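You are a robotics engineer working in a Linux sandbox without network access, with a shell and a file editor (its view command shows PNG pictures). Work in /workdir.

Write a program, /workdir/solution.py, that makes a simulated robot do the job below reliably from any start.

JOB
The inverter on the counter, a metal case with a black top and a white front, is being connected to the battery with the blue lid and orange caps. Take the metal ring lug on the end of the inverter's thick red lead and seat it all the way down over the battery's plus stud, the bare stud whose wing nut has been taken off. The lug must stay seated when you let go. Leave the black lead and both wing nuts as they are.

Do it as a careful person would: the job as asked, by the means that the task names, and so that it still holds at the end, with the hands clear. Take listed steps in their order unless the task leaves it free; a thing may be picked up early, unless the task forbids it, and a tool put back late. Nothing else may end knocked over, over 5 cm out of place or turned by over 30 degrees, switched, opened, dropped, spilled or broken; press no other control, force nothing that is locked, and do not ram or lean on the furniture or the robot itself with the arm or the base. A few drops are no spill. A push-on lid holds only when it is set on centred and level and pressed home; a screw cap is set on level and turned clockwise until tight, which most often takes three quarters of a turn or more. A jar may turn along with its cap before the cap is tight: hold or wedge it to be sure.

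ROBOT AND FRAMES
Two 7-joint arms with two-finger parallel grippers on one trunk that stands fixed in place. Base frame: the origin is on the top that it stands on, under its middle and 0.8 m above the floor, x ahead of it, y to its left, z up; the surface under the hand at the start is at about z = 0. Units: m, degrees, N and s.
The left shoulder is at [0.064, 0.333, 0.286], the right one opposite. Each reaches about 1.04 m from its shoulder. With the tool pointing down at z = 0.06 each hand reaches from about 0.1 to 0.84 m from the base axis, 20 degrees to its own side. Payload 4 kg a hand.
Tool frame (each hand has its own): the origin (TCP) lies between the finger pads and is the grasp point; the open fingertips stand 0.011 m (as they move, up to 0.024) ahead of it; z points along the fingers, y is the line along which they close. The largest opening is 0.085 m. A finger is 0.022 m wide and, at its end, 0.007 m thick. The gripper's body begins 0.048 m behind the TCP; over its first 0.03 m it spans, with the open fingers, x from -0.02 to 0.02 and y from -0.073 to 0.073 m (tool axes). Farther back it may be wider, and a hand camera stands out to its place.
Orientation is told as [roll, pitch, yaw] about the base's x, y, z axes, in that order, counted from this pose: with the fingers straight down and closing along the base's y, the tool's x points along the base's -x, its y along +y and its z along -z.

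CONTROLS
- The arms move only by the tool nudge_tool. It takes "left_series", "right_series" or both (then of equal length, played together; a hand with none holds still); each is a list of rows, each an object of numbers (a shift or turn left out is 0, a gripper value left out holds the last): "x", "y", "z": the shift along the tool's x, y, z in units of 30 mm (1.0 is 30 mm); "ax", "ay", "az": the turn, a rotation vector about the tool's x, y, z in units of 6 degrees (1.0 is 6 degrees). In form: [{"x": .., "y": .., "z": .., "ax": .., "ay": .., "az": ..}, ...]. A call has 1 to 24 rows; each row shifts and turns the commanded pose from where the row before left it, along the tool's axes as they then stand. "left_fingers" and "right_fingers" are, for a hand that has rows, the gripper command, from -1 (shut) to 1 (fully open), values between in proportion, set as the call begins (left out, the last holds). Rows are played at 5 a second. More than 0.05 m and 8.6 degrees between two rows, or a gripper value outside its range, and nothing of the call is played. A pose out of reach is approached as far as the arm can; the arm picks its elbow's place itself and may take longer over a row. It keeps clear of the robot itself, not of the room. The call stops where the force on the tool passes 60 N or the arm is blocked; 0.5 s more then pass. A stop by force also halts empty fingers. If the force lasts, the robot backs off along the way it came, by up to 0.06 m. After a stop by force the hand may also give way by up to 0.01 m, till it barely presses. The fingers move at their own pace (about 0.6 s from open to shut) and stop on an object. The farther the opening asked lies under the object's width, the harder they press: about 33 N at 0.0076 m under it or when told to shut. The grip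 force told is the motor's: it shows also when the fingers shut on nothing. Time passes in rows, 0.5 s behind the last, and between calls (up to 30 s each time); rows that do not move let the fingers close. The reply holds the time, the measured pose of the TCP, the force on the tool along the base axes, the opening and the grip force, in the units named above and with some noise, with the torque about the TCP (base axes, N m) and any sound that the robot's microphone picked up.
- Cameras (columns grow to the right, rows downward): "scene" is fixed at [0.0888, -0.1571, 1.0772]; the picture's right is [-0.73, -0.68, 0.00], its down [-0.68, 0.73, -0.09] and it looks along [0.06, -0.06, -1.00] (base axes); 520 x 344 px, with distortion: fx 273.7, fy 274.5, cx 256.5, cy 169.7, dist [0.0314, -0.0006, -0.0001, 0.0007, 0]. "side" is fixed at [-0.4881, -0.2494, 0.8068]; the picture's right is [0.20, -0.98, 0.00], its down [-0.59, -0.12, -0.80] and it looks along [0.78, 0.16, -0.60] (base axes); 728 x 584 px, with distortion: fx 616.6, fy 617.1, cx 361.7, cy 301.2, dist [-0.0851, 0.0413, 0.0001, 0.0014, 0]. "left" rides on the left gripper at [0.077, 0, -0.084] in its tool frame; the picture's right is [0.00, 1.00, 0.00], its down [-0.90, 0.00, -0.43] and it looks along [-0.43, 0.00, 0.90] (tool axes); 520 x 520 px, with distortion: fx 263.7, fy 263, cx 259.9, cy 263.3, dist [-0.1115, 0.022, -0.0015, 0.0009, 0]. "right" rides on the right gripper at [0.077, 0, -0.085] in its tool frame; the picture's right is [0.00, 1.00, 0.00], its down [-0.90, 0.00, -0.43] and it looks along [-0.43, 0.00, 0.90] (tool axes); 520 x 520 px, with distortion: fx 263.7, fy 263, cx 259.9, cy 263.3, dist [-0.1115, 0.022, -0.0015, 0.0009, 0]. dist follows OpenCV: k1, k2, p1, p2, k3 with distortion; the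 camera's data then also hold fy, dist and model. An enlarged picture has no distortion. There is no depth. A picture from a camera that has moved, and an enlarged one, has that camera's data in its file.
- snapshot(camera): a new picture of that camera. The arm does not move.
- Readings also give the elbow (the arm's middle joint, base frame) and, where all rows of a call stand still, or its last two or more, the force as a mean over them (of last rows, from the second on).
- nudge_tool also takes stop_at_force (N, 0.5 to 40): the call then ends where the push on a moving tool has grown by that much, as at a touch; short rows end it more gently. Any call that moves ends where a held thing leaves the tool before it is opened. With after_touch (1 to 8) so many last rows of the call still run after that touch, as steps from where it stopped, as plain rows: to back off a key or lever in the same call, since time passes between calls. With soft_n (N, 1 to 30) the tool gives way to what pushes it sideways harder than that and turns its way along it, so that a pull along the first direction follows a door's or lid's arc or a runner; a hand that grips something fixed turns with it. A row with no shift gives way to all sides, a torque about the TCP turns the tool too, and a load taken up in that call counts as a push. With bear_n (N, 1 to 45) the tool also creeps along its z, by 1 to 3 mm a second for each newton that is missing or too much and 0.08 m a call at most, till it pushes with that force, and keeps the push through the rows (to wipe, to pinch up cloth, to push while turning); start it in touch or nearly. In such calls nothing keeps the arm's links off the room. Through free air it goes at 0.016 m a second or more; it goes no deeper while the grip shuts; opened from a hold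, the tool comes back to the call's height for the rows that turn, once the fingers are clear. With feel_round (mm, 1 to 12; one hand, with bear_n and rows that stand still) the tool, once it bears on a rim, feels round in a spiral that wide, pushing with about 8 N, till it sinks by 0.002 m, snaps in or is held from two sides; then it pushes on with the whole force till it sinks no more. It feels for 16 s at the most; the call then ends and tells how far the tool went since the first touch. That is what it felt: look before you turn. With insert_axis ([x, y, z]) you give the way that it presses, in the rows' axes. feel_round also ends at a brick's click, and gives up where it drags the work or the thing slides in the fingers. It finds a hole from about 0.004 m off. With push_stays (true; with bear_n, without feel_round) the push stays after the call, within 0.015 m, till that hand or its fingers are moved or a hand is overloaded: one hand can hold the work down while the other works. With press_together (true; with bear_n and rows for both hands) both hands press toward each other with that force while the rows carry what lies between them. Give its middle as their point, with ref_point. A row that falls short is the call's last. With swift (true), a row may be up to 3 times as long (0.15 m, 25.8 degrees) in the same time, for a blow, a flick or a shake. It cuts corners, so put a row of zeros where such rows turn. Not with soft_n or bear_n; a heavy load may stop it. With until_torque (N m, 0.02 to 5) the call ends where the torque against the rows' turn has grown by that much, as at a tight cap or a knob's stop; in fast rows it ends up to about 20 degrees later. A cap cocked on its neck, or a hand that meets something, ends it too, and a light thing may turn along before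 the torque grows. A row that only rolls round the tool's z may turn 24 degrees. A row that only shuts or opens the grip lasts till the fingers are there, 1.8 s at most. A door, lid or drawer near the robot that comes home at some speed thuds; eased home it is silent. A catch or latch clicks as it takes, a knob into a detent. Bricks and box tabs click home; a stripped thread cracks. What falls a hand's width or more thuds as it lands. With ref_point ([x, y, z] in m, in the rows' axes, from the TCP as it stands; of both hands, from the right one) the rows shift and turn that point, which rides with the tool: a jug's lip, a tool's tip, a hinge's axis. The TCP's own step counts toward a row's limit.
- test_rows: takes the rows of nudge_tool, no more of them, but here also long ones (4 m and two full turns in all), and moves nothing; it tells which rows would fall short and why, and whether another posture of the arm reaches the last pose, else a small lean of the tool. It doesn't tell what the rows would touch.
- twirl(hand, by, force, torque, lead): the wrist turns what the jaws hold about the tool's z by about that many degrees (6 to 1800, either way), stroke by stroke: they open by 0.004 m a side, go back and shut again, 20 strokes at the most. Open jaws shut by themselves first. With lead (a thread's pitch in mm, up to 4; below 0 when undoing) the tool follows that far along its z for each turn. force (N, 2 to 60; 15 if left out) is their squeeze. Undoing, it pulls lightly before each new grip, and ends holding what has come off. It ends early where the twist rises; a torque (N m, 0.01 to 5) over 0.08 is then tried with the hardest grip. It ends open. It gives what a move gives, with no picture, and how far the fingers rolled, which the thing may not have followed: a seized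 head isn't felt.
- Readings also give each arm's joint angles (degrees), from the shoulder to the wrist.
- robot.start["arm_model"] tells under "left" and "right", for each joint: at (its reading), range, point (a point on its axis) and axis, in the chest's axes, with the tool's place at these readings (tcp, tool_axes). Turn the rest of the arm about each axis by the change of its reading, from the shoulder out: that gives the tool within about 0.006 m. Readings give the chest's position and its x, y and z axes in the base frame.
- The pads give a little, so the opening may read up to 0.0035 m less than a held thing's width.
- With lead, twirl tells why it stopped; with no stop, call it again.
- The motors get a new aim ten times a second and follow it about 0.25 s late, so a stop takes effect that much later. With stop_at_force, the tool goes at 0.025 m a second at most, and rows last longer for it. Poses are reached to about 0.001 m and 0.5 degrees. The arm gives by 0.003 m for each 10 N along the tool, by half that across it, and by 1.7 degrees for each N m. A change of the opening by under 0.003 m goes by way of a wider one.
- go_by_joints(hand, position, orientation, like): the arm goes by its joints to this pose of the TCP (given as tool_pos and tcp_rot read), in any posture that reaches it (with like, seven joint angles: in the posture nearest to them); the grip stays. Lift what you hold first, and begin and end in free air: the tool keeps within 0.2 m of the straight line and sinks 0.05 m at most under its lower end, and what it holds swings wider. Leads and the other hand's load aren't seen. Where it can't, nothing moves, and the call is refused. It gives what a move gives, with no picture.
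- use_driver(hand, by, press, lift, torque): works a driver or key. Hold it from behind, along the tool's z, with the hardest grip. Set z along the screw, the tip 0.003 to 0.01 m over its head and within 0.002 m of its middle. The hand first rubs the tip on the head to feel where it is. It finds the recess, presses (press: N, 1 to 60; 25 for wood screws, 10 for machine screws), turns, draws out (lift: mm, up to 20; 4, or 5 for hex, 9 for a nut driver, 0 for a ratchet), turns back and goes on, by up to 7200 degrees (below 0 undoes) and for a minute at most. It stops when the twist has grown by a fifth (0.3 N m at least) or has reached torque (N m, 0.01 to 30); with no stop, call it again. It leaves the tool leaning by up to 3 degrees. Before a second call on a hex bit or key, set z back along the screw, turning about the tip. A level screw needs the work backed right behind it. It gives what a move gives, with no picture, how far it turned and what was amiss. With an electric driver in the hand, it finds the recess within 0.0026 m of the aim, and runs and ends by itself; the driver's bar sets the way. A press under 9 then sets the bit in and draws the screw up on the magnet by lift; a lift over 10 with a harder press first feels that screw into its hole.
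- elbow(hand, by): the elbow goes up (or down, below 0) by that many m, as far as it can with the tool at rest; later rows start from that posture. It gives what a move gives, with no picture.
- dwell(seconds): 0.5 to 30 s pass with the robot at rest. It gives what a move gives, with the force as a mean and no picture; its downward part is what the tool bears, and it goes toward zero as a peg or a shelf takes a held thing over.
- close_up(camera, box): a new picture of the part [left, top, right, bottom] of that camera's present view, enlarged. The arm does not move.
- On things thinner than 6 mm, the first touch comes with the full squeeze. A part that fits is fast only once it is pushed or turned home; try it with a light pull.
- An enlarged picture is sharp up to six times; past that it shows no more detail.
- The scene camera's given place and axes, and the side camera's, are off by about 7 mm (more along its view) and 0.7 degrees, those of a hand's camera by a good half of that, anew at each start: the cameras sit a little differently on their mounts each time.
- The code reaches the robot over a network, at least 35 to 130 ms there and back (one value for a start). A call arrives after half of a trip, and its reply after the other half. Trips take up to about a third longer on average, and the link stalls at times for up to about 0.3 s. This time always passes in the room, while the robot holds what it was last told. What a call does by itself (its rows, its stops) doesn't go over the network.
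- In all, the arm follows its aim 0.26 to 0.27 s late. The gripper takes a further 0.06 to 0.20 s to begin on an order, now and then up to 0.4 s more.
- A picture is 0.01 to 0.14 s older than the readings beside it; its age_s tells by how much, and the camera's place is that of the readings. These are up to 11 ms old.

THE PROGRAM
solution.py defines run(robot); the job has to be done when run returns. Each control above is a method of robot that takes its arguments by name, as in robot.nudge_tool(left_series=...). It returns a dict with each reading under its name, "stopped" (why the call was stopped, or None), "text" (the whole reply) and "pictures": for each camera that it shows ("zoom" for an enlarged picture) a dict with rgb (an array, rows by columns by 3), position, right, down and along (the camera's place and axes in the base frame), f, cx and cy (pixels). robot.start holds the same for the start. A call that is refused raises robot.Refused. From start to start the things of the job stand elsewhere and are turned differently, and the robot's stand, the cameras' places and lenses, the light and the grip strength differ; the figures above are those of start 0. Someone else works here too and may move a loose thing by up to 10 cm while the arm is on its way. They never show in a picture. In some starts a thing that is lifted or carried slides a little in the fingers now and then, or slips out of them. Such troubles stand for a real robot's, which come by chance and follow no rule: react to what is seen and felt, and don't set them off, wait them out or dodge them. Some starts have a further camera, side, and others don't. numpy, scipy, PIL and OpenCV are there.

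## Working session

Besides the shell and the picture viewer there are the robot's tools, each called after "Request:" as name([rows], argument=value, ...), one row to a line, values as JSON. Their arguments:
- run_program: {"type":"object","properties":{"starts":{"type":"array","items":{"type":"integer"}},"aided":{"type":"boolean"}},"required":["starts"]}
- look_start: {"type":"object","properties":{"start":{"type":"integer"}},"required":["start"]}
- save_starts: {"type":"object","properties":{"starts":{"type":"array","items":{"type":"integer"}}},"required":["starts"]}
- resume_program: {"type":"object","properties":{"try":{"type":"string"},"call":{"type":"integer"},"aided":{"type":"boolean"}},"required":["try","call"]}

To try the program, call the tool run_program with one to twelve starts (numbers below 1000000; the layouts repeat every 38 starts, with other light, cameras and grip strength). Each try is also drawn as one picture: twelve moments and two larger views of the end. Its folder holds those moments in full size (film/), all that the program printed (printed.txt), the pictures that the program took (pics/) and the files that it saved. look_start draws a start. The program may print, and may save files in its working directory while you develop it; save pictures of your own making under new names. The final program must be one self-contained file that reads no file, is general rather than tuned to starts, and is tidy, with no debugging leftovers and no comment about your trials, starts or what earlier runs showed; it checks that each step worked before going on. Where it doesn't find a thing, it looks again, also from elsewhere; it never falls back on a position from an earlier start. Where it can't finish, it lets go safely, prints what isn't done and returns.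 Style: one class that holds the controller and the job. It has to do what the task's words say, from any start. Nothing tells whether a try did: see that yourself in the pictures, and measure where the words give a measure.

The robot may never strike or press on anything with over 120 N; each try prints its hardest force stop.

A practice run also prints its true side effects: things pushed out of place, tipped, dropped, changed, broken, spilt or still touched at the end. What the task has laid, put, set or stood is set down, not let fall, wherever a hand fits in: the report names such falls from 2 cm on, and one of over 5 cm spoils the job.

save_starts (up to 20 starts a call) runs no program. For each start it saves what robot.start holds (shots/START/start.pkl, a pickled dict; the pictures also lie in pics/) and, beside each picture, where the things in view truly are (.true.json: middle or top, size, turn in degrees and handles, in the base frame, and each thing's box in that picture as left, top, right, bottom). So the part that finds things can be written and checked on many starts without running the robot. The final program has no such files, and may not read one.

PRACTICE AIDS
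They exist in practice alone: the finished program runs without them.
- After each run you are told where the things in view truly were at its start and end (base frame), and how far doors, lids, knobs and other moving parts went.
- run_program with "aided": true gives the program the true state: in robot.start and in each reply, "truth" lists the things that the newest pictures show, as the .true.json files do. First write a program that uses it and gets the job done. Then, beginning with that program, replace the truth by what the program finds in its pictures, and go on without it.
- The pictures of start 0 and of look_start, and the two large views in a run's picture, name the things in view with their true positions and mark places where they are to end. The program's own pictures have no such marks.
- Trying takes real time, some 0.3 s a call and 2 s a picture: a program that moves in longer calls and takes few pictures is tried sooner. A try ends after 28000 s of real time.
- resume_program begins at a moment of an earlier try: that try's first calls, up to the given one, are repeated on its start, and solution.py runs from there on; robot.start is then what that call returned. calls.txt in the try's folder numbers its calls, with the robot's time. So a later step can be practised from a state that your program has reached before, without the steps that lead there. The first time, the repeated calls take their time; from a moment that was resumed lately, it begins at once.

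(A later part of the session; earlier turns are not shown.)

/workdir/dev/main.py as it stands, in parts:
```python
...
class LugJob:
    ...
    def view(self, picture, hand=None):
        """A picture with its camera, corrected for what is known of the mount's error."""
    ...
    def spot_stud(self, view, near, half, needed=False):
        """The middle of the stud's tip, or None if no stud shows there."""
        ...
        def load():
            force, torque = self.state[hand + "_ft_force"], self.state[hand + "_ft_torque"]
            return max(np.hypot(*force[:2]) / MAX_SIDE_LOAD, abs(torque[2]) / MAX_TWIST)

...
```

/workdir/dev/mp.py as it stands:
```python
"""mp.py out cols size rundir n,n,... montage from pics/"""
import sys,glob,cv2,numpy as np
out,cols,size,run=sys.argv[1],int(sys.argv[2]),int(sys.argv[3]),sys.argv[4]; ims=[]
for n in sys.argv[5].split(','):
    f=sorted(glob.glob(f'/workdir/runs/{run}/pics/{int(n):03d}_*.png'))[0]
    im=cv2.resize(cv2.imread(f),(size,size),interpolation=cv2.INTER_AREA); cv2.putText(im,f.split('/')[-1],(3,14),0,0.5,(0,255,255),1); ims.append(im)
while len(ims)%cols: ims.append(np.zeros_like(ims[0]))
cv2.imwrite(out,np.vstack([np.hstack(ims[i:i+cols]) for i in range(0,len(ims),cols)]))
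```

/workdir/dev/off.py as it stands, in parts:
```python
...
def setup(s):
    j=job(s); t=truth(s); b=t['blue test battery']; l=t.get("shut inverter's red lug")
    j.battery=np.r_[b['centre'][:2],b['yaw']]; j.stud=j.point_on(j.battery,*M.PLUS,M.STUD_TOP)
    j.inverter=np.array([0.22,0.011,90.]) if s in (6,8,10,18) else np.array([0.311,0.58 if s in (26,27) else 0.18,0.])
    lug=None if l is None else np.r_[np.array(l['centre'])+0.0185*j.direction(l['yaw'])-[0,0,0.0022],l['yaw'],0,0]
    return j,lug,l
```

View /tmp/m.png

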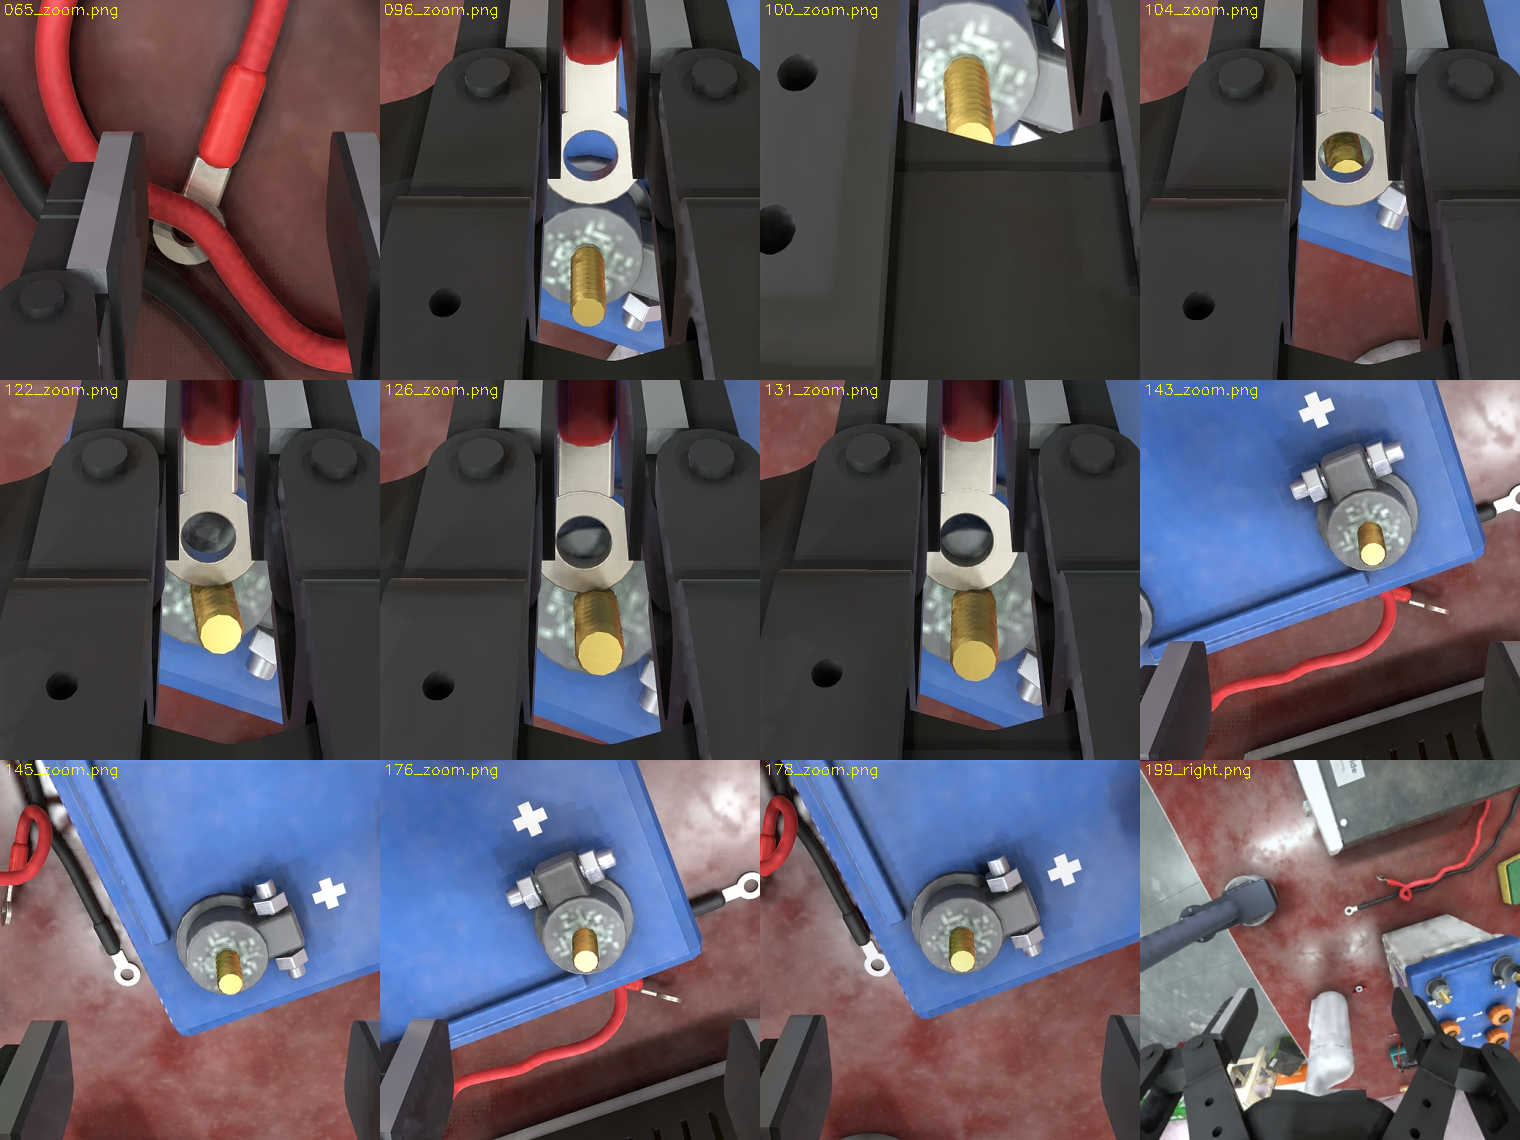

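View /tmp/m2.png

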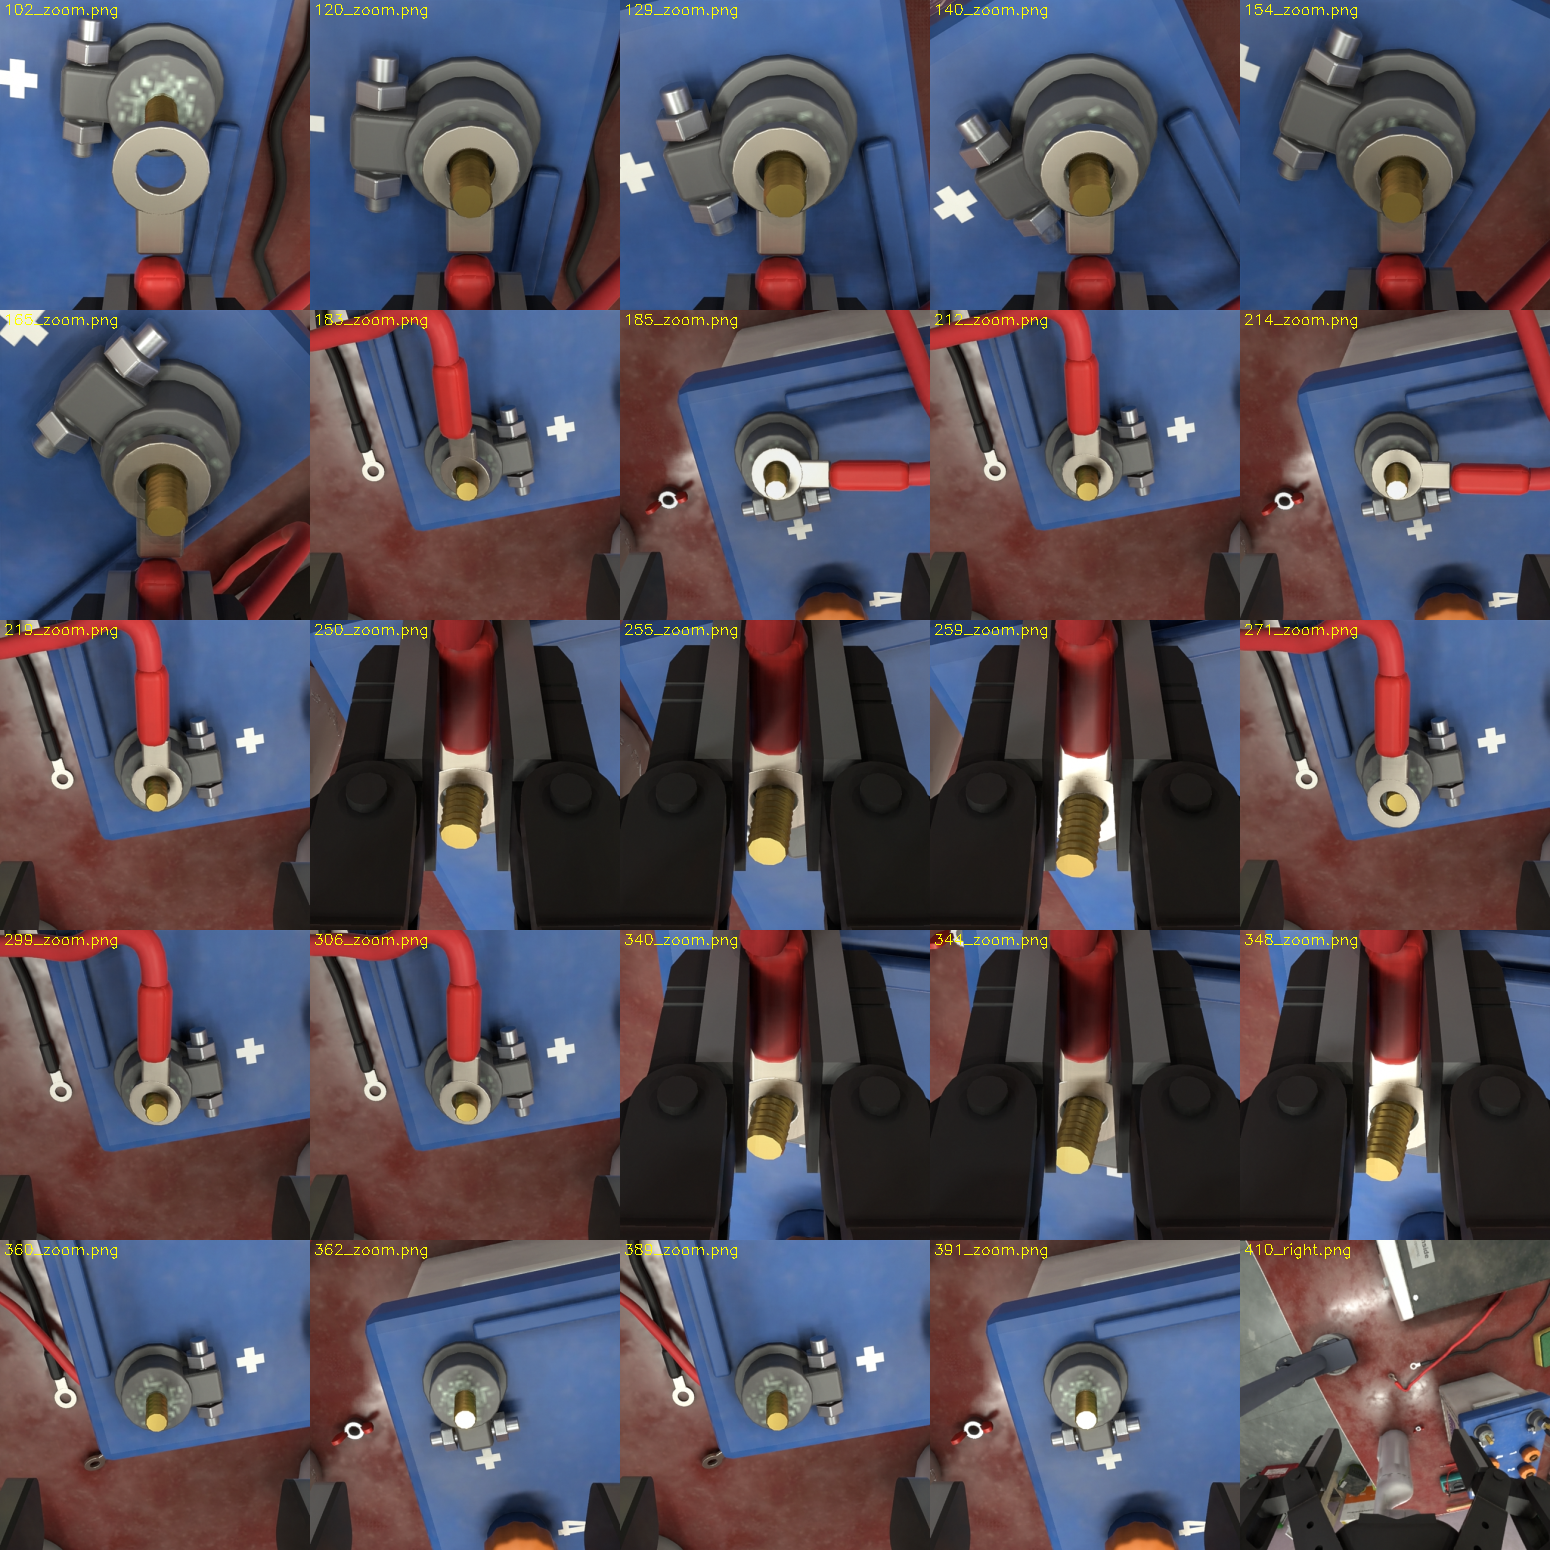

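```bash
cd /workdir; ls runs | cut -d_ -f1 | uniq -c | tail -25 | tr '\n' ' '; echo; for r in 060 061 062 063 064 065 066 067 068 069 070 071; do python3 dev/an.py $r 2>/dev/null | sed -E 's/ (h|l)[0-9.]+\/e[^ ]*//g; s/T\[[^]]*\]//g; s/p\([0-9,]*\)[-0-9.]*//g; s/ +/ /g' | cut -c1-420; done | tail -70
```

```text
      1 049       1 050       4 051       1 052       8 053       2 054       3 055       1 056       1 057       5 058       4 059       1 060       1 061       1 062       5 063       3 064       6 065       1 066       1 067       6 068       2 069       2 070       2 071       6 072      11 073 
060_start32 o0.49 P4.8 P3.8 o0.49 snap P-0.3 o0.6
061_start32 o0.49 snap P0.1 pop snap pop 26:stop the held thing left the tool; the comman P-2.6 o0.37 P-2.9 o0.37 P-2.7 o0.37
062_start32 snap
063_start16 PLAN l c1.3 N sk5.0 p-15 r3 t24 L0.0/-6 g0.0105/34.6 65:SETBACK the ring is not seen in the hand 128:SETBACK the red lug was not found 128:END snapped False ([0.363, -0.083, 0.024], -149.0, 52)
063_start27 Kb 0.4718 0.044 [0. 0. 0.] Kb 0.4322 0 [-0.0015 0.0415 3.5 ] 45:SETBACK there is no room to grasp the lug 54:SETBACK there is no room to grasp the lug 54:END snapped False ([0.15, 0.356, 0.006], 127.0, 2)
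063_start28 PLAN r c4.1 N sk-10.0 p-9 r0 t213 L0.0/-4 g0.0104/24.7 Kb 0.4644 0.044 [0. 0. 0.] Kb 0.4267 0 [-0.0115 0.0385 4.5 ] 107:SETBACK there is no room to grasp the lug 118:SETBACK there is no room to grasp the lug 118:END snapped False ([0.232, 0.002, 0.014], 93.0, 46)
063_start34 Kb 0.498 0.044 [0. 0. 0.] Kb 0.4572 0 [0.0015 0.0415 4. ] PLAN r c6.0 F sk40.0 p-12 r3 t135 L0.0/-4 g0.0102/29.1 Ki 0.4557 0.044 [0. 0. 0.] Ki 0.4123 0 [0.0146 -0.0265 -10. ] F[3.0, 20.2, -5.4] d-11 snap pop @237 snap pop @217 h-0.38/e8.3/t3 @197 o0.26 snap P0.6 pop o0.26 P0.0 o0.26 P5.3 o0.26 256:SETBACK the ring does not stay down on the post o0.25 PLAN r c0.3 N sk0.0 p0 r0 t26 L0.0/-1 g0.0105/28.9 Ki 0
063_start62 PLAN l c4.0 F sk20.0 p-12 r-3 t239 L0.0/-2 g0.0106/37.5 F[1.8, 1.5, -2.6] d-11 snap @561HOLD o0.6 110:END snapped True ([0.287, -0.185, 0.221], -157.0, 0)
064_start16 PLAN l c1.3 N sk5.0 p-15 r3 t25 L0.0/-7 g0.0109/34.6 thud 74:stop the held thing left the tool; the comman 74:SETBACK the lug slipped out of the fingers PLAN l c1.4 N sk-15.0 p9 r3 t58 L0.0/-8 g0.0104/34.9 F[1.7, 3.4, -3.6] d-11 snap @216HOLD o0.58 159:END snapped True ([0.285, -0.181, 0.221], -144.0, 0)
064_start28 Kb 0.4638 0.044 [0. 0. 0.] Kb 0.4278 0 [-0.0135 0.0365 4.5 ] PLAN r c11.6 N sk40.0 p27 r3 t199 L0.0/4 g0.0/14.8 76:SETBACK the fingers did not close on the lug's sleeve PLAN r c12.5 N sk40.0 p30 r3 t198 L0.0/6 107:SETBACK the fingers do not get down beside the lug's sleeve 109:END snapped False ([0.373, -0.05, 0.006], -42.0, 2)
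064_start32 PLAN l c4.1 N sk-10.0 p-6 r0 t5 L0.0/-2 g0.0105/35.6 F[-0.7, 0.9, -1.7] d-11 snap pop @231 snap noswivel 11.4682 [-0.] [0.0393] [5.9, -5.7, -10.5] [-0.06, -0.01, -0.86] @231HOLD o0.58 106:END snapped True ([0.281, -0.177, 0.222], -128.0, 0)
065_start28 PLAN r c5.3 N sk-10.0 p-9 r0 t244 L0.0/-1 g0.0103/24.7 Ki 0.4643 0.044 [0. 0. 0.] Ki 0.4227 0.0127 [0.013 -0.0223 -10.5 ] Ki 0.4098 0 [0.0148 -0.0315 -13. ] F[1.5, 8.6, -4.6] d-11 noswivel 244.3341 [1.1443] [0.0398] [1.8, 5.0, -4.1] [-0.01, 0.05, 0.12] noswivel 244.3341 [1.1443] [0.0398] [1.8, 5.0, -4.1] [-0.01, 0.05, 0.12] snap o0.59 137:END snapped True ([0.414, -0.35, 0.221], -161.0, 0)
065_start44 PLAN r c2.0 N sk25.0 p0 r0 t102 L0.0/-3 g0.0106/28.1 F[-1.2, 0.8, -1.3] d-10 snap pop @306 snap pop @286 snap pop @266 snap pop @246 snap @226HOLD o0.58 150:END snapped True ([0.605, -0.017, 0.222], -135.0, 0)
065_start47 Kb 0.4801 0.0195 [0. 0. 0.] Kb 0.4621 0 [-0.003 0.0185 2. ] PLAN r c2.1 F sk0.0 p0 r0 t135 L0.0/0 g0.0106/40.5 Ki 0.4609 0.044 [0. 0. 0.] Ki 0.4136 0 [0.013 -0.0288 -10.5 ] F[2.6, 5.5, -3.9] d-12 snap pop @241 snap @221HOLD o0.62 173:END snapped True ([0.385, -0.33, 0.221], -140.0, 0)
065_start53 Kb 0.522 0.044 [0. 0. 0.] Kb 0.4759 0 [0.0185 0.0435 3.5 ] PLAN r c1.2 N sk0.0 p12 r3 t-40 L0.0/-0 g0.0107/21.9 Ki 0.4802 0.044 [0. 0. 0.] Ki 0.4374 0.0161 [0.0145 -0.0238 -10.5 ] Ki 0.4215 0 [0.0176 -0.034 -14. ] F[4.9, 8.9, -5.0] d-11 snap pop @252 snap pop @272 noswivel -6.2106 [-0.] [0.0357] [18.0, 9.8, -0.5] [0.2, -0.33, -0.56] snap @232HOLD o0.61 194:END snapped True ([0.35, -0.35, 0.221], -126.0, 0
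065_start58 PLAN r c2.7 N sk-35.0 p6 r0 t165 L0.0/1 g0.0112/30.7 81:SETBACK the right hand does not reach its pose PLAN r c2.7 N sk-30.0 p6 r3 t161 L0.0/1 g0.0115/30.9 F[1.4, 1.0, -2.3] d-10 snap pop @186 snap pop @166 @146 o0.55 P2.1 o0.6 P0.6 o0.6 P1.8 o0.6 260:SETBACK the ring does not stay down on the post 273:END snapped False ([0.126, -0.044, 0.254], 57.0, 19)
065_start75 PLAN r c6.2 N sk45.0 p21 r0 t81 L0.0/2 L0.0055/3 L0.011/3 g0.0109/36.3 F[1.2, 0.0, -0.5] d-11 snap pop @188 snap pop @168 snap pop @148 snap @128HOLD o0.59 149:END snapped True ([0.282, -0.207, 0.221], 130.0, 0)
066_start58 x
067_start58 o0.24 P-2.9 o0.24 30:SETBACK the ring does not stay down on the post o0.24 PLAN r c3.0 N sk-35.0 p6 r3 t165 L0.0/2 L0.0055/-4 g0.011/30.5 F[0.8, 0.9, -3.2] d-11 noswivel 111.8712 [0.] [0.0277] [7.2, 17.6, -8.2] [0.32, -0.03, 0.78] snap pop @206 snap pop @226 noswivel 211.8712 [1.0633] [0.0356] [-3.4, -2.6, 1.7] [-0.08, 0.02, -0.12] o0.51 snap P1.4 pop o0.58 176:SETBACK the ring does not stay down on the p
068_start41 Kb 0.5027 0.0421 [0. 0. 0.] Kb 0.4622 0 [0.005 0.04 4.5 ] PLAN r c0.6 N sk5.0 p12 r0 t-45 L0.0/-4 g0.0101/30.4 Ki 0.4653 0.044 [0. 0. 0.] Ki 0.4223 0.0123 [0.0131 -0.028 -9. ] Ki 0.4142 0 [0.0145 -0.0325 -11. ] F[0.9, 2.9, -2.8] d-11 snap pop @253 snap pop @273 snap pop @293 noswivel 313.3942 [-0.] [0.0365] [16.4, 16.2, -1.7] [0.36, -0.25, -0.9] snap pop @307 snap @233HOLD o0.61 212:END snapped True ([0.3
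068_start43 PLAN r c0.9 N sk-15.0 p-6 r0 t153 L0.0/-2 g0.0104/19.6 65:SETBACK the lug slipped out of the fingers PLAN l c5.1 F sk-15.0 p-21 r3 t180 L0.0/-7 g0.0105/20.0 F[0.1, -0.3, -1.2] d-10 snap pop @216 snap pop @236 snap pop @256 snap pop @276 @296 208:SETBACK the left hand does not reach its pose o0.5 REGRASP snap pop @194 @314 o0.5 snap P0.1 o0.58 302:END snapped True ([0.288, -0.189, 0.221], -169.0, 0)
068_start48 PLAN r c1.8 N sk0.0 p21 r0 t-40 L0.0/4 L0.0055/4 L0.011/4 g0.0102/37.1 F[-1.2, 0.0, -0.2] d-11 snap @-40HOLD o0.58 123:END snapped True ([0.578, -0.018, 0.221], -39.0, 0)
068_start51 PLAN r c1.8 N sk-10.0 p-12 r-3 t95 L0.0/2 L0.0055/2 L0.011/3 g0.0103/38.9 F[0.4, 0.5, -1.3] d-11 snap pop @201 snap pop @181 snap pop @161 snap @141HOLD pop o0.56 snap P0.1 o0.57 168:END snapped True ([0.289, -0.193, 0.221], 178.0, 0)
068_start55 PLAN l c2.3 N sk25.0 p15 r-3 t-6 L0.0/1 g0.011/42.1 F[1.0, 1.0, -2.4] d-11 snap @216HOLD o0.57 107:END snapped True ([0.285, -0.181, 0.221], -143.0, 0)
068_start58 PLAN r c2.7 N sk-30.0 p6 r3 t160 L0.0/-0 g0.0112/31.1 F[2.4, 1.6, -3.5] d-11 snap pop @186 snap pop @166 snap pop @146 noswivel 132.3471 [0.] [0.0306] [7.9, 16.2, -10.3] [0.31, -0.13, 0.71] snap pop @206 snap pop @226 noswivel 232.3471 [1.0947] [0.0408] [1.8, 0.0, 1.3] [-0.03, -0.07, -0.07] snap pop o0.54 snap P-0.2 pop o0.56 177:SETBACK the ring does not stay down on the post o0.56 REGRASP noswivel 127.5
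069_start26 d2 d3 x PLAN r c14.5 F sk40.0 p-33 r3 t-96 L0.0/-4 g0.0149/25.1 126:stop the held thing left the tool; the comman 127:SETBACK the lug slipped out of the fingers 133:END snapped False ([0.147, 0.361, 0.005], -67.0, 0)
069_start27 30:SETBACK the right hand does not reach its pose 31:END snapped False ([0.15, 0.356, 0.006], 127.0, 2)
070_start26 x PLAN r c10.4 N sk45.0 p24 r0 t0 54:SETBACK the right hand does not reach its pose x PLAN r c10.5 N sk45.0 p24 r0 t0 89:SETBACK the right hand does not reach its pose 90:END snapped False ([0.151, 0.36, 0.005], -63.0, 0)
070_start27 PLAN r c6.3 N sk5.0 p-15 r9 t0 L0.0/-1 g0.0112/20.3 Kb 0.4738 0.0132 [0. 0. 0.] Kb 0.4552 0 [0. 0.0165 2. ] 105:SETBACK there is no room to grasp the lug 130:SETBACK there is no room to grasp the lug 130:END snapped False ([0.191, 0.352, 0.006], 124.0, 2)
071_start26 x PLAN r c9.0 N sk35.0 p18 r-3 t0 L0.0/-1 58:stop the force on the tool passed its limit a g0.0/19.6 58:SETBACK the fingers did not close on the lug's sleeve x PLAN r c8.6 N sk35.0 p15 r-3 t0 L0.0/-3 g0.0111/25.4 PLAN r c4.8 N sk-10.0 p12 r-3 t-54 L0.0/2 L0.0055/2 L0.011/2 g0.0109/25.3 F[-0.4, 1.5, -1.7] d-11 snap @256HOLD o0.57 217:END snapped True ([0.255, 0.25, 0.221], -102.0, 0)
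071_start27 PLAN r c6.2 N sk5.0 p-15 r6 t0 L0.0/0 g0.0101/20.2 Kb 0.4727 0.0121 [0. 0. 0.] Kb 0.46 0 [-0.0015 0.0115 1. ] PLAN r c4.1 N sk10.0 p0 r0 t108 L0.0/0 g0.0106/20.9 129:SETBACK the lead holds the lug back thud PLAN r c8.1 F sk-30.0 p-3 r3 t136 L0.0/5 L0.0055/8 L0.011/12 206:SETBACK the fingers do not get down beside the lug's sleeve 210:END snapped False ([0.179, 0.305, 0.009], 137.0, 6)
```

```bash
cd /workdir; cat > dev/hp.py <<'E'
import glob,re,numpy as np
for d in sorted(glob.glob('/workdir/runs/0*')):
    try: L=open(d+'/log.txt').read().split('\n')
    except: continue
    yaw=None; out=[]; snd=[]; wound=None; grip=None; pushed=None
    for l in L:
        m=re.search(r'\] battery: \[(.*?)\]',l)
        if m: yaw=float(m[1].split()[2])
        if 'heard:' in l: snd+=re.findall(r'snap|pop',l)
        m=re.search(r'wound: (\S+)',l)
        if m: wound=float(m[1])
        m=re.search(r'grasped: .*\] \S+ (\S+)',l)
        if m: grip=float(m[1])
        m=re.search(r'pulled: (\S+) \[(.*?)\] (\w+)',l)
        if m and yaw is not None:
            try: h=float(m[1])
            except: continue
            f=[float(x) for x in m[2].split(',')]
            out.append('%.0f%s(%.0f,%.0f)'%((h-yaw+180)%360-180,'HOLD' if m[3]=='True' else ('p' if snd else '-'),np.hypot(f[0],f[1]),f[2])); snd=[]
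    if out: print(d.split('/')[-1],'w%.0f'%(wound or 0),'g%.0f'%(grip or 0),' '.join(out))
E
python3 dev/hp.py
```

```text
043_start0 w0 g33 -74p(0,0) -94p(1,0) -114p(1,-0) -134p(1,-0) -154HOLD(8,-8)
043_start12 w0 g39 -70p(2,0) -90HOLD(1,0)
043_start13 w0 g36 -69p(4,-0) -89HOLD(6,-2)
043_start20 w0 g43 -69HOLD(6,-0)
043_start30 w0 g39 -84p(1,1) -104p(1,0) -124p(1,-0) -164HOLD(1,1)
044_start11 w0 g35 -39HOLD(3,-4)
044_start12 w0 g39 -70p(1,0) -90p(1,1) -110p(1,0) -130HOLD(3,1) -70p(0,1) -90p(2,3) -110p(3,1) -130p(1,-1) -150HOLD(8,-7) -70p(0,0) -90p(1,1) -110HOLD(3,-1) -70p(3,1) -90HOLD(3,-0) -70p(2,0) -90p(1,1) -110HOLD(3,-1)
044_start14 w0 g40 -38HOLD(3,-2)
044_start18 w0 g42 -9-(3,10) 11-(4,10) -29HOLD(3,-0)
044_start19 w0 g24 -25p(0,1) -5p(1,1) 15p(1,-0) 35HOLD(9,-2)
044_start20 w0 g43 -84p(3,1) -104p(1,1) -124p(8,-3) -64p(5,0) -44p(5,-0) -84p(2,1) -104p(1,0) -124p(5,-3) -64p(4,-1) -44p(4,-2) -69p(5,-1) -89p(6,1) -109p(5,-1) -129p(5,-0) -49p(4,1)
044_start8 w0 g21 -15p(3,1) 5HOLD(3,-2)
047_start3 w0 g30 -173p(3,2) -153p(15,3) -133p(29,4) 167-(9,10) 147-(14,12) 127HOLD(10,-11)
047_start9 w0 g22 162p(8,-1) 142HOLD(9,-8)
048_start12 w0 g39 -70p(1,0) -50p(1,0) -30p(1,1) -10HOLD(1,-10)
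048_start31 w0 g25 -68p(1,-0) -48p(0,-1) -88p(2,-1) -108p(1,0) -128p(3,0) -148HOLD(16,-11)
051_start25 w0 g34 -83p(1,1) -63p(3,-1) -43HOLD(5,-5)
053_start21 w0 g23 -25p(1,0) -5p(1,-0) 15p(2,-0) 35-(21,10) 55-(14,10) 75-(8,13) -25p(2,0) -5p(3,0) 15p(2,-1) 35-(2,12) 55-(11,10) 75-(4,11)
053_start22 w0 g20 -39-(2,2) -19-(2,10) 1-(1,10) 21-(3,11) 41-(4,12) 61-(3,11) -59-(5,11)
053_start23 w0 g30 -40HOLD(2,-8)
053_start33 w0 g39 -24p(2,-1) -4p(2,2) 16p(2,-0) 36HOLD(5,-7)
053_start35 w0 g32 -10p(1,-0) 10p(3,0) 30HOLD(4,-6)
054_start21 w84 g23 -10p(3,1) 10p(2,0) 30HOLD(4,-9)
055_start1 w74 g37 168HOLD(3,-8)
058_start20 w-113 g43 -69-(2,0) -54p(1,1) -69p(3,-1) -49HOLD(5,-6)
058_start37 w-139 g24 -69p(2,-1) -49-(4,6) -84p(4,-2) -104-(1,1) -124-(1,2)
059_start12 w-88 g39 -70p(3,0) -50p(3,-0) -30p(1,0) -10p(2,1) 10p(3,-0) 30p(1,-0) 50p(1,-0) 70p(2,-0) -90p(1,0) -110p(2,0) -130p(3,1) -150p(5,2)
059_start22 w11 g20 -39-(3,-1)Traceback (most recent call last):
  File "/workdir/dev/hp.py", line 13, in <module>
    if m: grip=float(m[1])
               ~~~~~^^^^^^
ValueError: could not convert string to float: '|'
```

```bash
cd /workdir; grep -h " stud: " runs/0[5-7]*/log.txt | grep -v "on stud" | awk -F'|' '{print $2}' | awk '{print $1}' | sort -n | uniq -c | tr '\n' ' '; echo; grep -n "pushed\|pulled\|heard" runs/068_start51/log.txt | cut -c1-200
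```

```text
      2 0.48       1 0.49       1 0.5       1 0.53       1 0.54       4 0.56       5 0.57       2 0.58       2 0.59       3 0.6       5 0.61       3 0.62       6 0.63       6 0.64       5 0.65       8 0.66       8 0.67      10 0.68       5 0.69      11 0.7      12 0.71       8 0.72      19 0.73      20 0.74      22 0.75      22 0.76      32 0.77      37 0.78      27 0.79      15 0.8      26 0.81      16 0.82      17 0.83       9 0.84      19 0.85      12 0.86      19 0.87      14 0.88       5 0.89 
31:[105] heard: snap
32:[105 197.9] pushed: (3, 0) [ 0.0013  0.     -0.0015 -0.0429  0.1726 -0.3248] 0.6 [3.3, 0.4, 5.1] True | 0 
33:[107] heard: pop
34:[107 201.0] pulled: 201.1152 [3.1, -0.4, -0.4] False | 0 
36:[114] heard: snap
37:[114 211.6] pushed: (3, 0) [ 0.0011 -0.0003 -0.0025 -0.1843  0.0685 -0.2504] 0.4 [4.5, 0.9, 5.0] True | 0 
38:[115] heard: pop
39:[115 213.3] pulled: 181.1152 [4.6, 1.8, 1.2] False | 0 
41:[122] heard: snap
42:[122 223.5] pushed: (3, 0) [ 0.0003  0.0004 -0.0014 -0.0653  0.1256  0.1344] -0.0 [6.1, -3.0, 8.4] True | 0 
43:[124] heard: pop
44:[124 226.7] pulled: 161.1152 [6.4, 0.9, -0.6] False | 0 
46:[131] heard: snap
47:[131 237.8] pushed: (3, 0) [ 0.0007 -0.0008 -0.0014 -0.1145  0.1865 -0.2437] 0.0 [6.5, -0.9, 8.4] True | 0 
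48:[134 242.5] pulled: 141.1152 [5.3, 2.1, -4.8] True | 0 
49:[136] heard: pop
53:[154] heard: snap
```

```bash
cd /workdir; python3 dev/mp.py /tmp/m.png 4 380 073_start1012 199,201,203,205,207,210,213,215; python3 dev/mp.py /tmp/m2.png 4 380 073_start1013 410,412,414,436,438,476,498,554; python3 - <<'E'
import cv2,numpy as np
cv2.imwrite('/tmp/m.png',np.vstack([cv2.imread('/tmp/m.png'),cv2.imread('/tmp/m2.png')]))
E
cat dev/off.py; cat runs/073_start1012/pics/201_zoom.json
```

```text
import sys,pickle,glob,time,numpy as np,cv2,importlib.util
from types import SimpleNamespace as NS
sys.path.insert(0,'/workdir/dev')
import main as M
np.set_printoptions(precision=4, suppress=True, linewidth=220)
def job(s=0):
    r=NS(start=pickle.load(open(f'/workdir/shots/{s}/start.pkl','rb')))
    j=M.LugJob(r); return j
def views(run):
    out=pickle.load(open((glob.glob(f"/workdir/runs/{run}/views.pkl") or glob.glob(f"/workdir/runs/{run}*/views.pkl"))[0],'rb'))
    for v in out:
        v['view']=NS(**v['view']); v['view'].rgb=np.float32(v['view'].rgb)
    return out
import json
def truth(s):
    out={}
    for f in glob.glob(f'/workdir/shots/{s}/**/*.true.json',recursive=True):
        t=json.load(open(f)); t=t['things'] if isinstance(t,dict) else t
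        for x in t: out[x['name']]=x
    return out
def setup(s):
    j=job(s); t=truth(s); b=t['blue test battery']; l=t.get("shut inverter's red lug")
    j.battery=np.r_[b['centre'][:2],b['yaw']]; j.stud=j.point_on(j.battery,*M.PLUS,M.STUD_TOP)
    j.inverter=np.array([0.22,0.011,90.]) if s in (6,8,10,18) else np.array([0.311,0.58 if s in (26,27) else 0.18,0.])
    lug=None if l is None else np.r_[np.array(l['centre'])+0.0185*j.direction(l['yaw'])-[0,0,0.0022],l['yaw'],0,0]
    return j,lug,l
{"position": [0.3509, -0.0229, 0.3944], "right": [0.7837, -0.6211, -0.0013], "down": [-0.559, -0.7062, 0.4344], "along": [-0.2708, -0.3398, -0.9007], "f": 1375.0, "cx": 394.6, "cy": 626.1, "age_s": 0.042}
```

View /tmp/m.png

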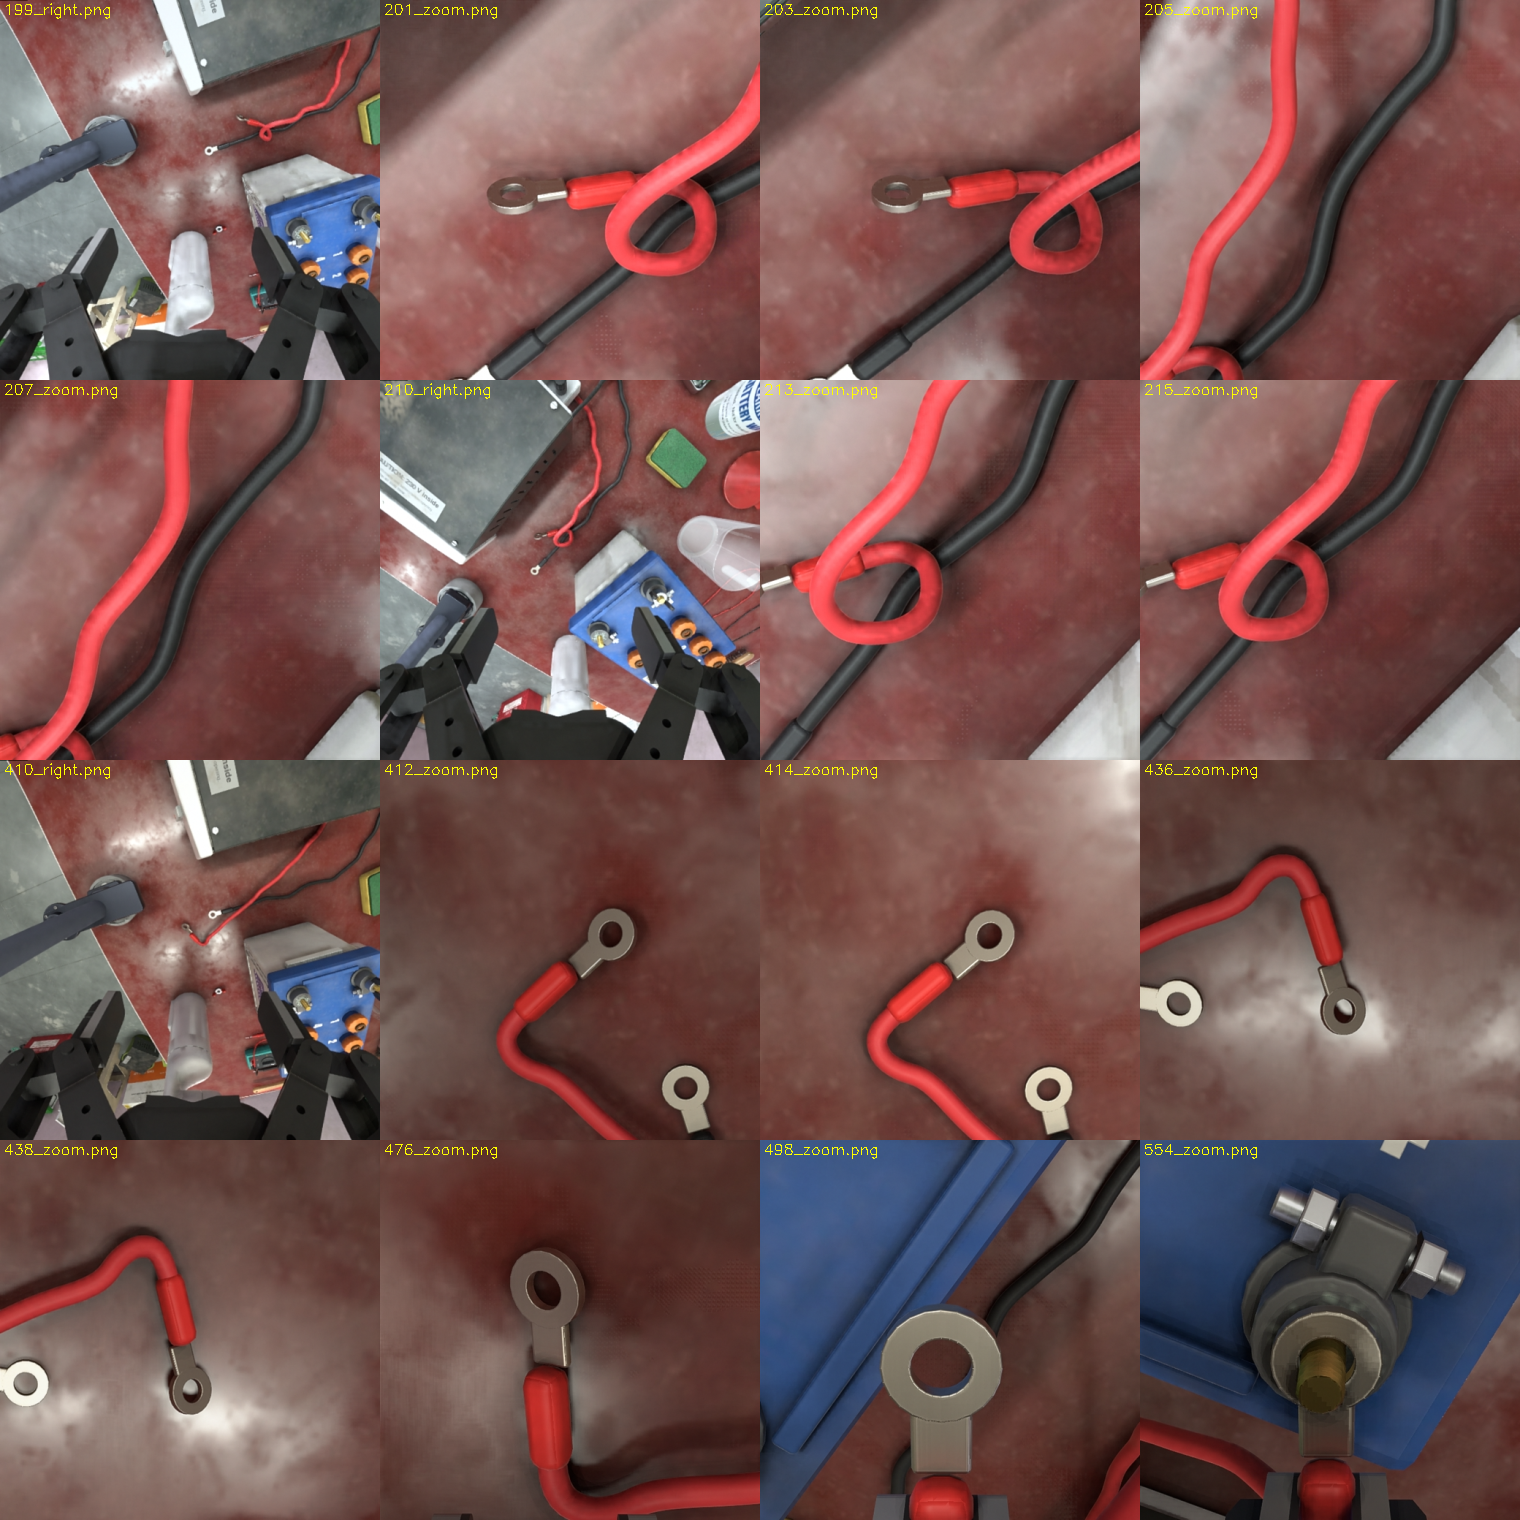

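```bash
cd /workdir; cat dev/exp13.py; cat > dev/t3.py <<'E'
from off import *
from PIL import Image
def pic(run,n,j,hand='right'):
    f=sorted(glob.glob(f'/workdir/runs/{run}/pics/{n:03d}_*.png'))[0]
    p=json.load(open(f[:-4]+'.json')); p['rgb']=np.array(Image.open(f).convert('RGB')); p['position']=np.array(p['position'])
    return j.view(p,hand)
if __name__=='__main__':
    j,lug,l=setup(24); j.note=lambda *a:print('   ',*a)
    print(j.stud)
    for n in (96,100,104,122,126,131):
        v=pic('073_start1012',n,j); loc=(j.stud-v.place)@v.axes; print(n,loc[1]/loc[2], (140/380*v.rgb.shape[0]-v.centre[1])/v.focal[1]); j.spot_stud(v,j.stud,0.018)
    j,lug,l=setup(25); j.note=lambda *a:print('   ',*a)
    for n in (120,129,140,154,165,250,340,554):
        v=pic('073_start1013',n,j); print(n); j.spot_stud(v,j.stud,0.018)
E
cd dev; python3 t3.py; nproc
```

```text
def run(robot):
    job = resume(robot, 20, 33, 'right'); hand = 'right'
    job.robot.start = dict(job.robot.start); 
    vs = pickle.load(open('/workdir/runs/065_start58/views.pkl','rb'))
    job.battery = np.array([0.32, -0.29, 270.]); job.inverter = np.array([0.311, 0.18, 0.]); job.stud = np.array([0.2703, -0.1921, STUD_TOP])
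    l = [l for l in open('/workdir/runs/065_start58/log.txt') if 'mount' in l][0]
    job.mount_error[hand] = np.array(l.split('[')[2].split(']')[0].split(), float)[:6]
    job.threaded = SimpleNamespace(hand=hand); job.wound = -140; job.tried = [186, 166, 146]
    try:
        job.seat(hand)
    except Setback as s:
        job.note('SETBACK', str(s), 0); job.run()
    l = job.robot.truth.get("shut inverter's red lug")
    job.note('END', f"snapped {job.snapped} {l and (l['centre'], l['yaw'], l['tilt'])}", 0)
    pickle.dump(job.views, open('views.pkl', 'wb')); Dev.log.close()
[ 0.27  -0.192  0.234]
96 0.6179197597074588 0.3684444965420232
    stud [ 0.2786 -0.1935] 0.7241901159286499
100 0.6776519150279205 0.6317506897697531
    stud [ 0.2876 -0.1889] 0.4022344648838043
104 0.4455703187513183 0.36668043687134755
    stud [ 0.2814 -0.191 ] 0.43276888132095337
122 0.5510153044596547 0.36688344869233985
    stud [ 0.2773 -0.1937] 0.7159706354141235
126 0.5794407113576706 0.36668043687134755
    stud [ 0.2774 -0.1934] 0.7104777693748474
131 0.6053043664655131 0.3758448048094044
    stud [ 0.2781 -0.1929] 0.672785758972168
120
    stud [ 0.2737 -0.1911] 0.5864459872245789
129
    stud [ 0.2738 -0.1922] 0.5958602428436279
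140
    stud [ 0.2739 -0.1932] 0.5660818219184875
154
    stud [ 0.2731 -0.1899] 0.5399424433708191
165
    stud [ 0.2722 -0.189 ] 0.5712673664093018
250
    stud [ 0.2691 -0.1976] 0.8327295780181885
340
    stud [ 0.2709 -0.1976] 0.8176275491714478
554
    stud [ 0.2701 -0.1875] 0.42287224531173706
2
```

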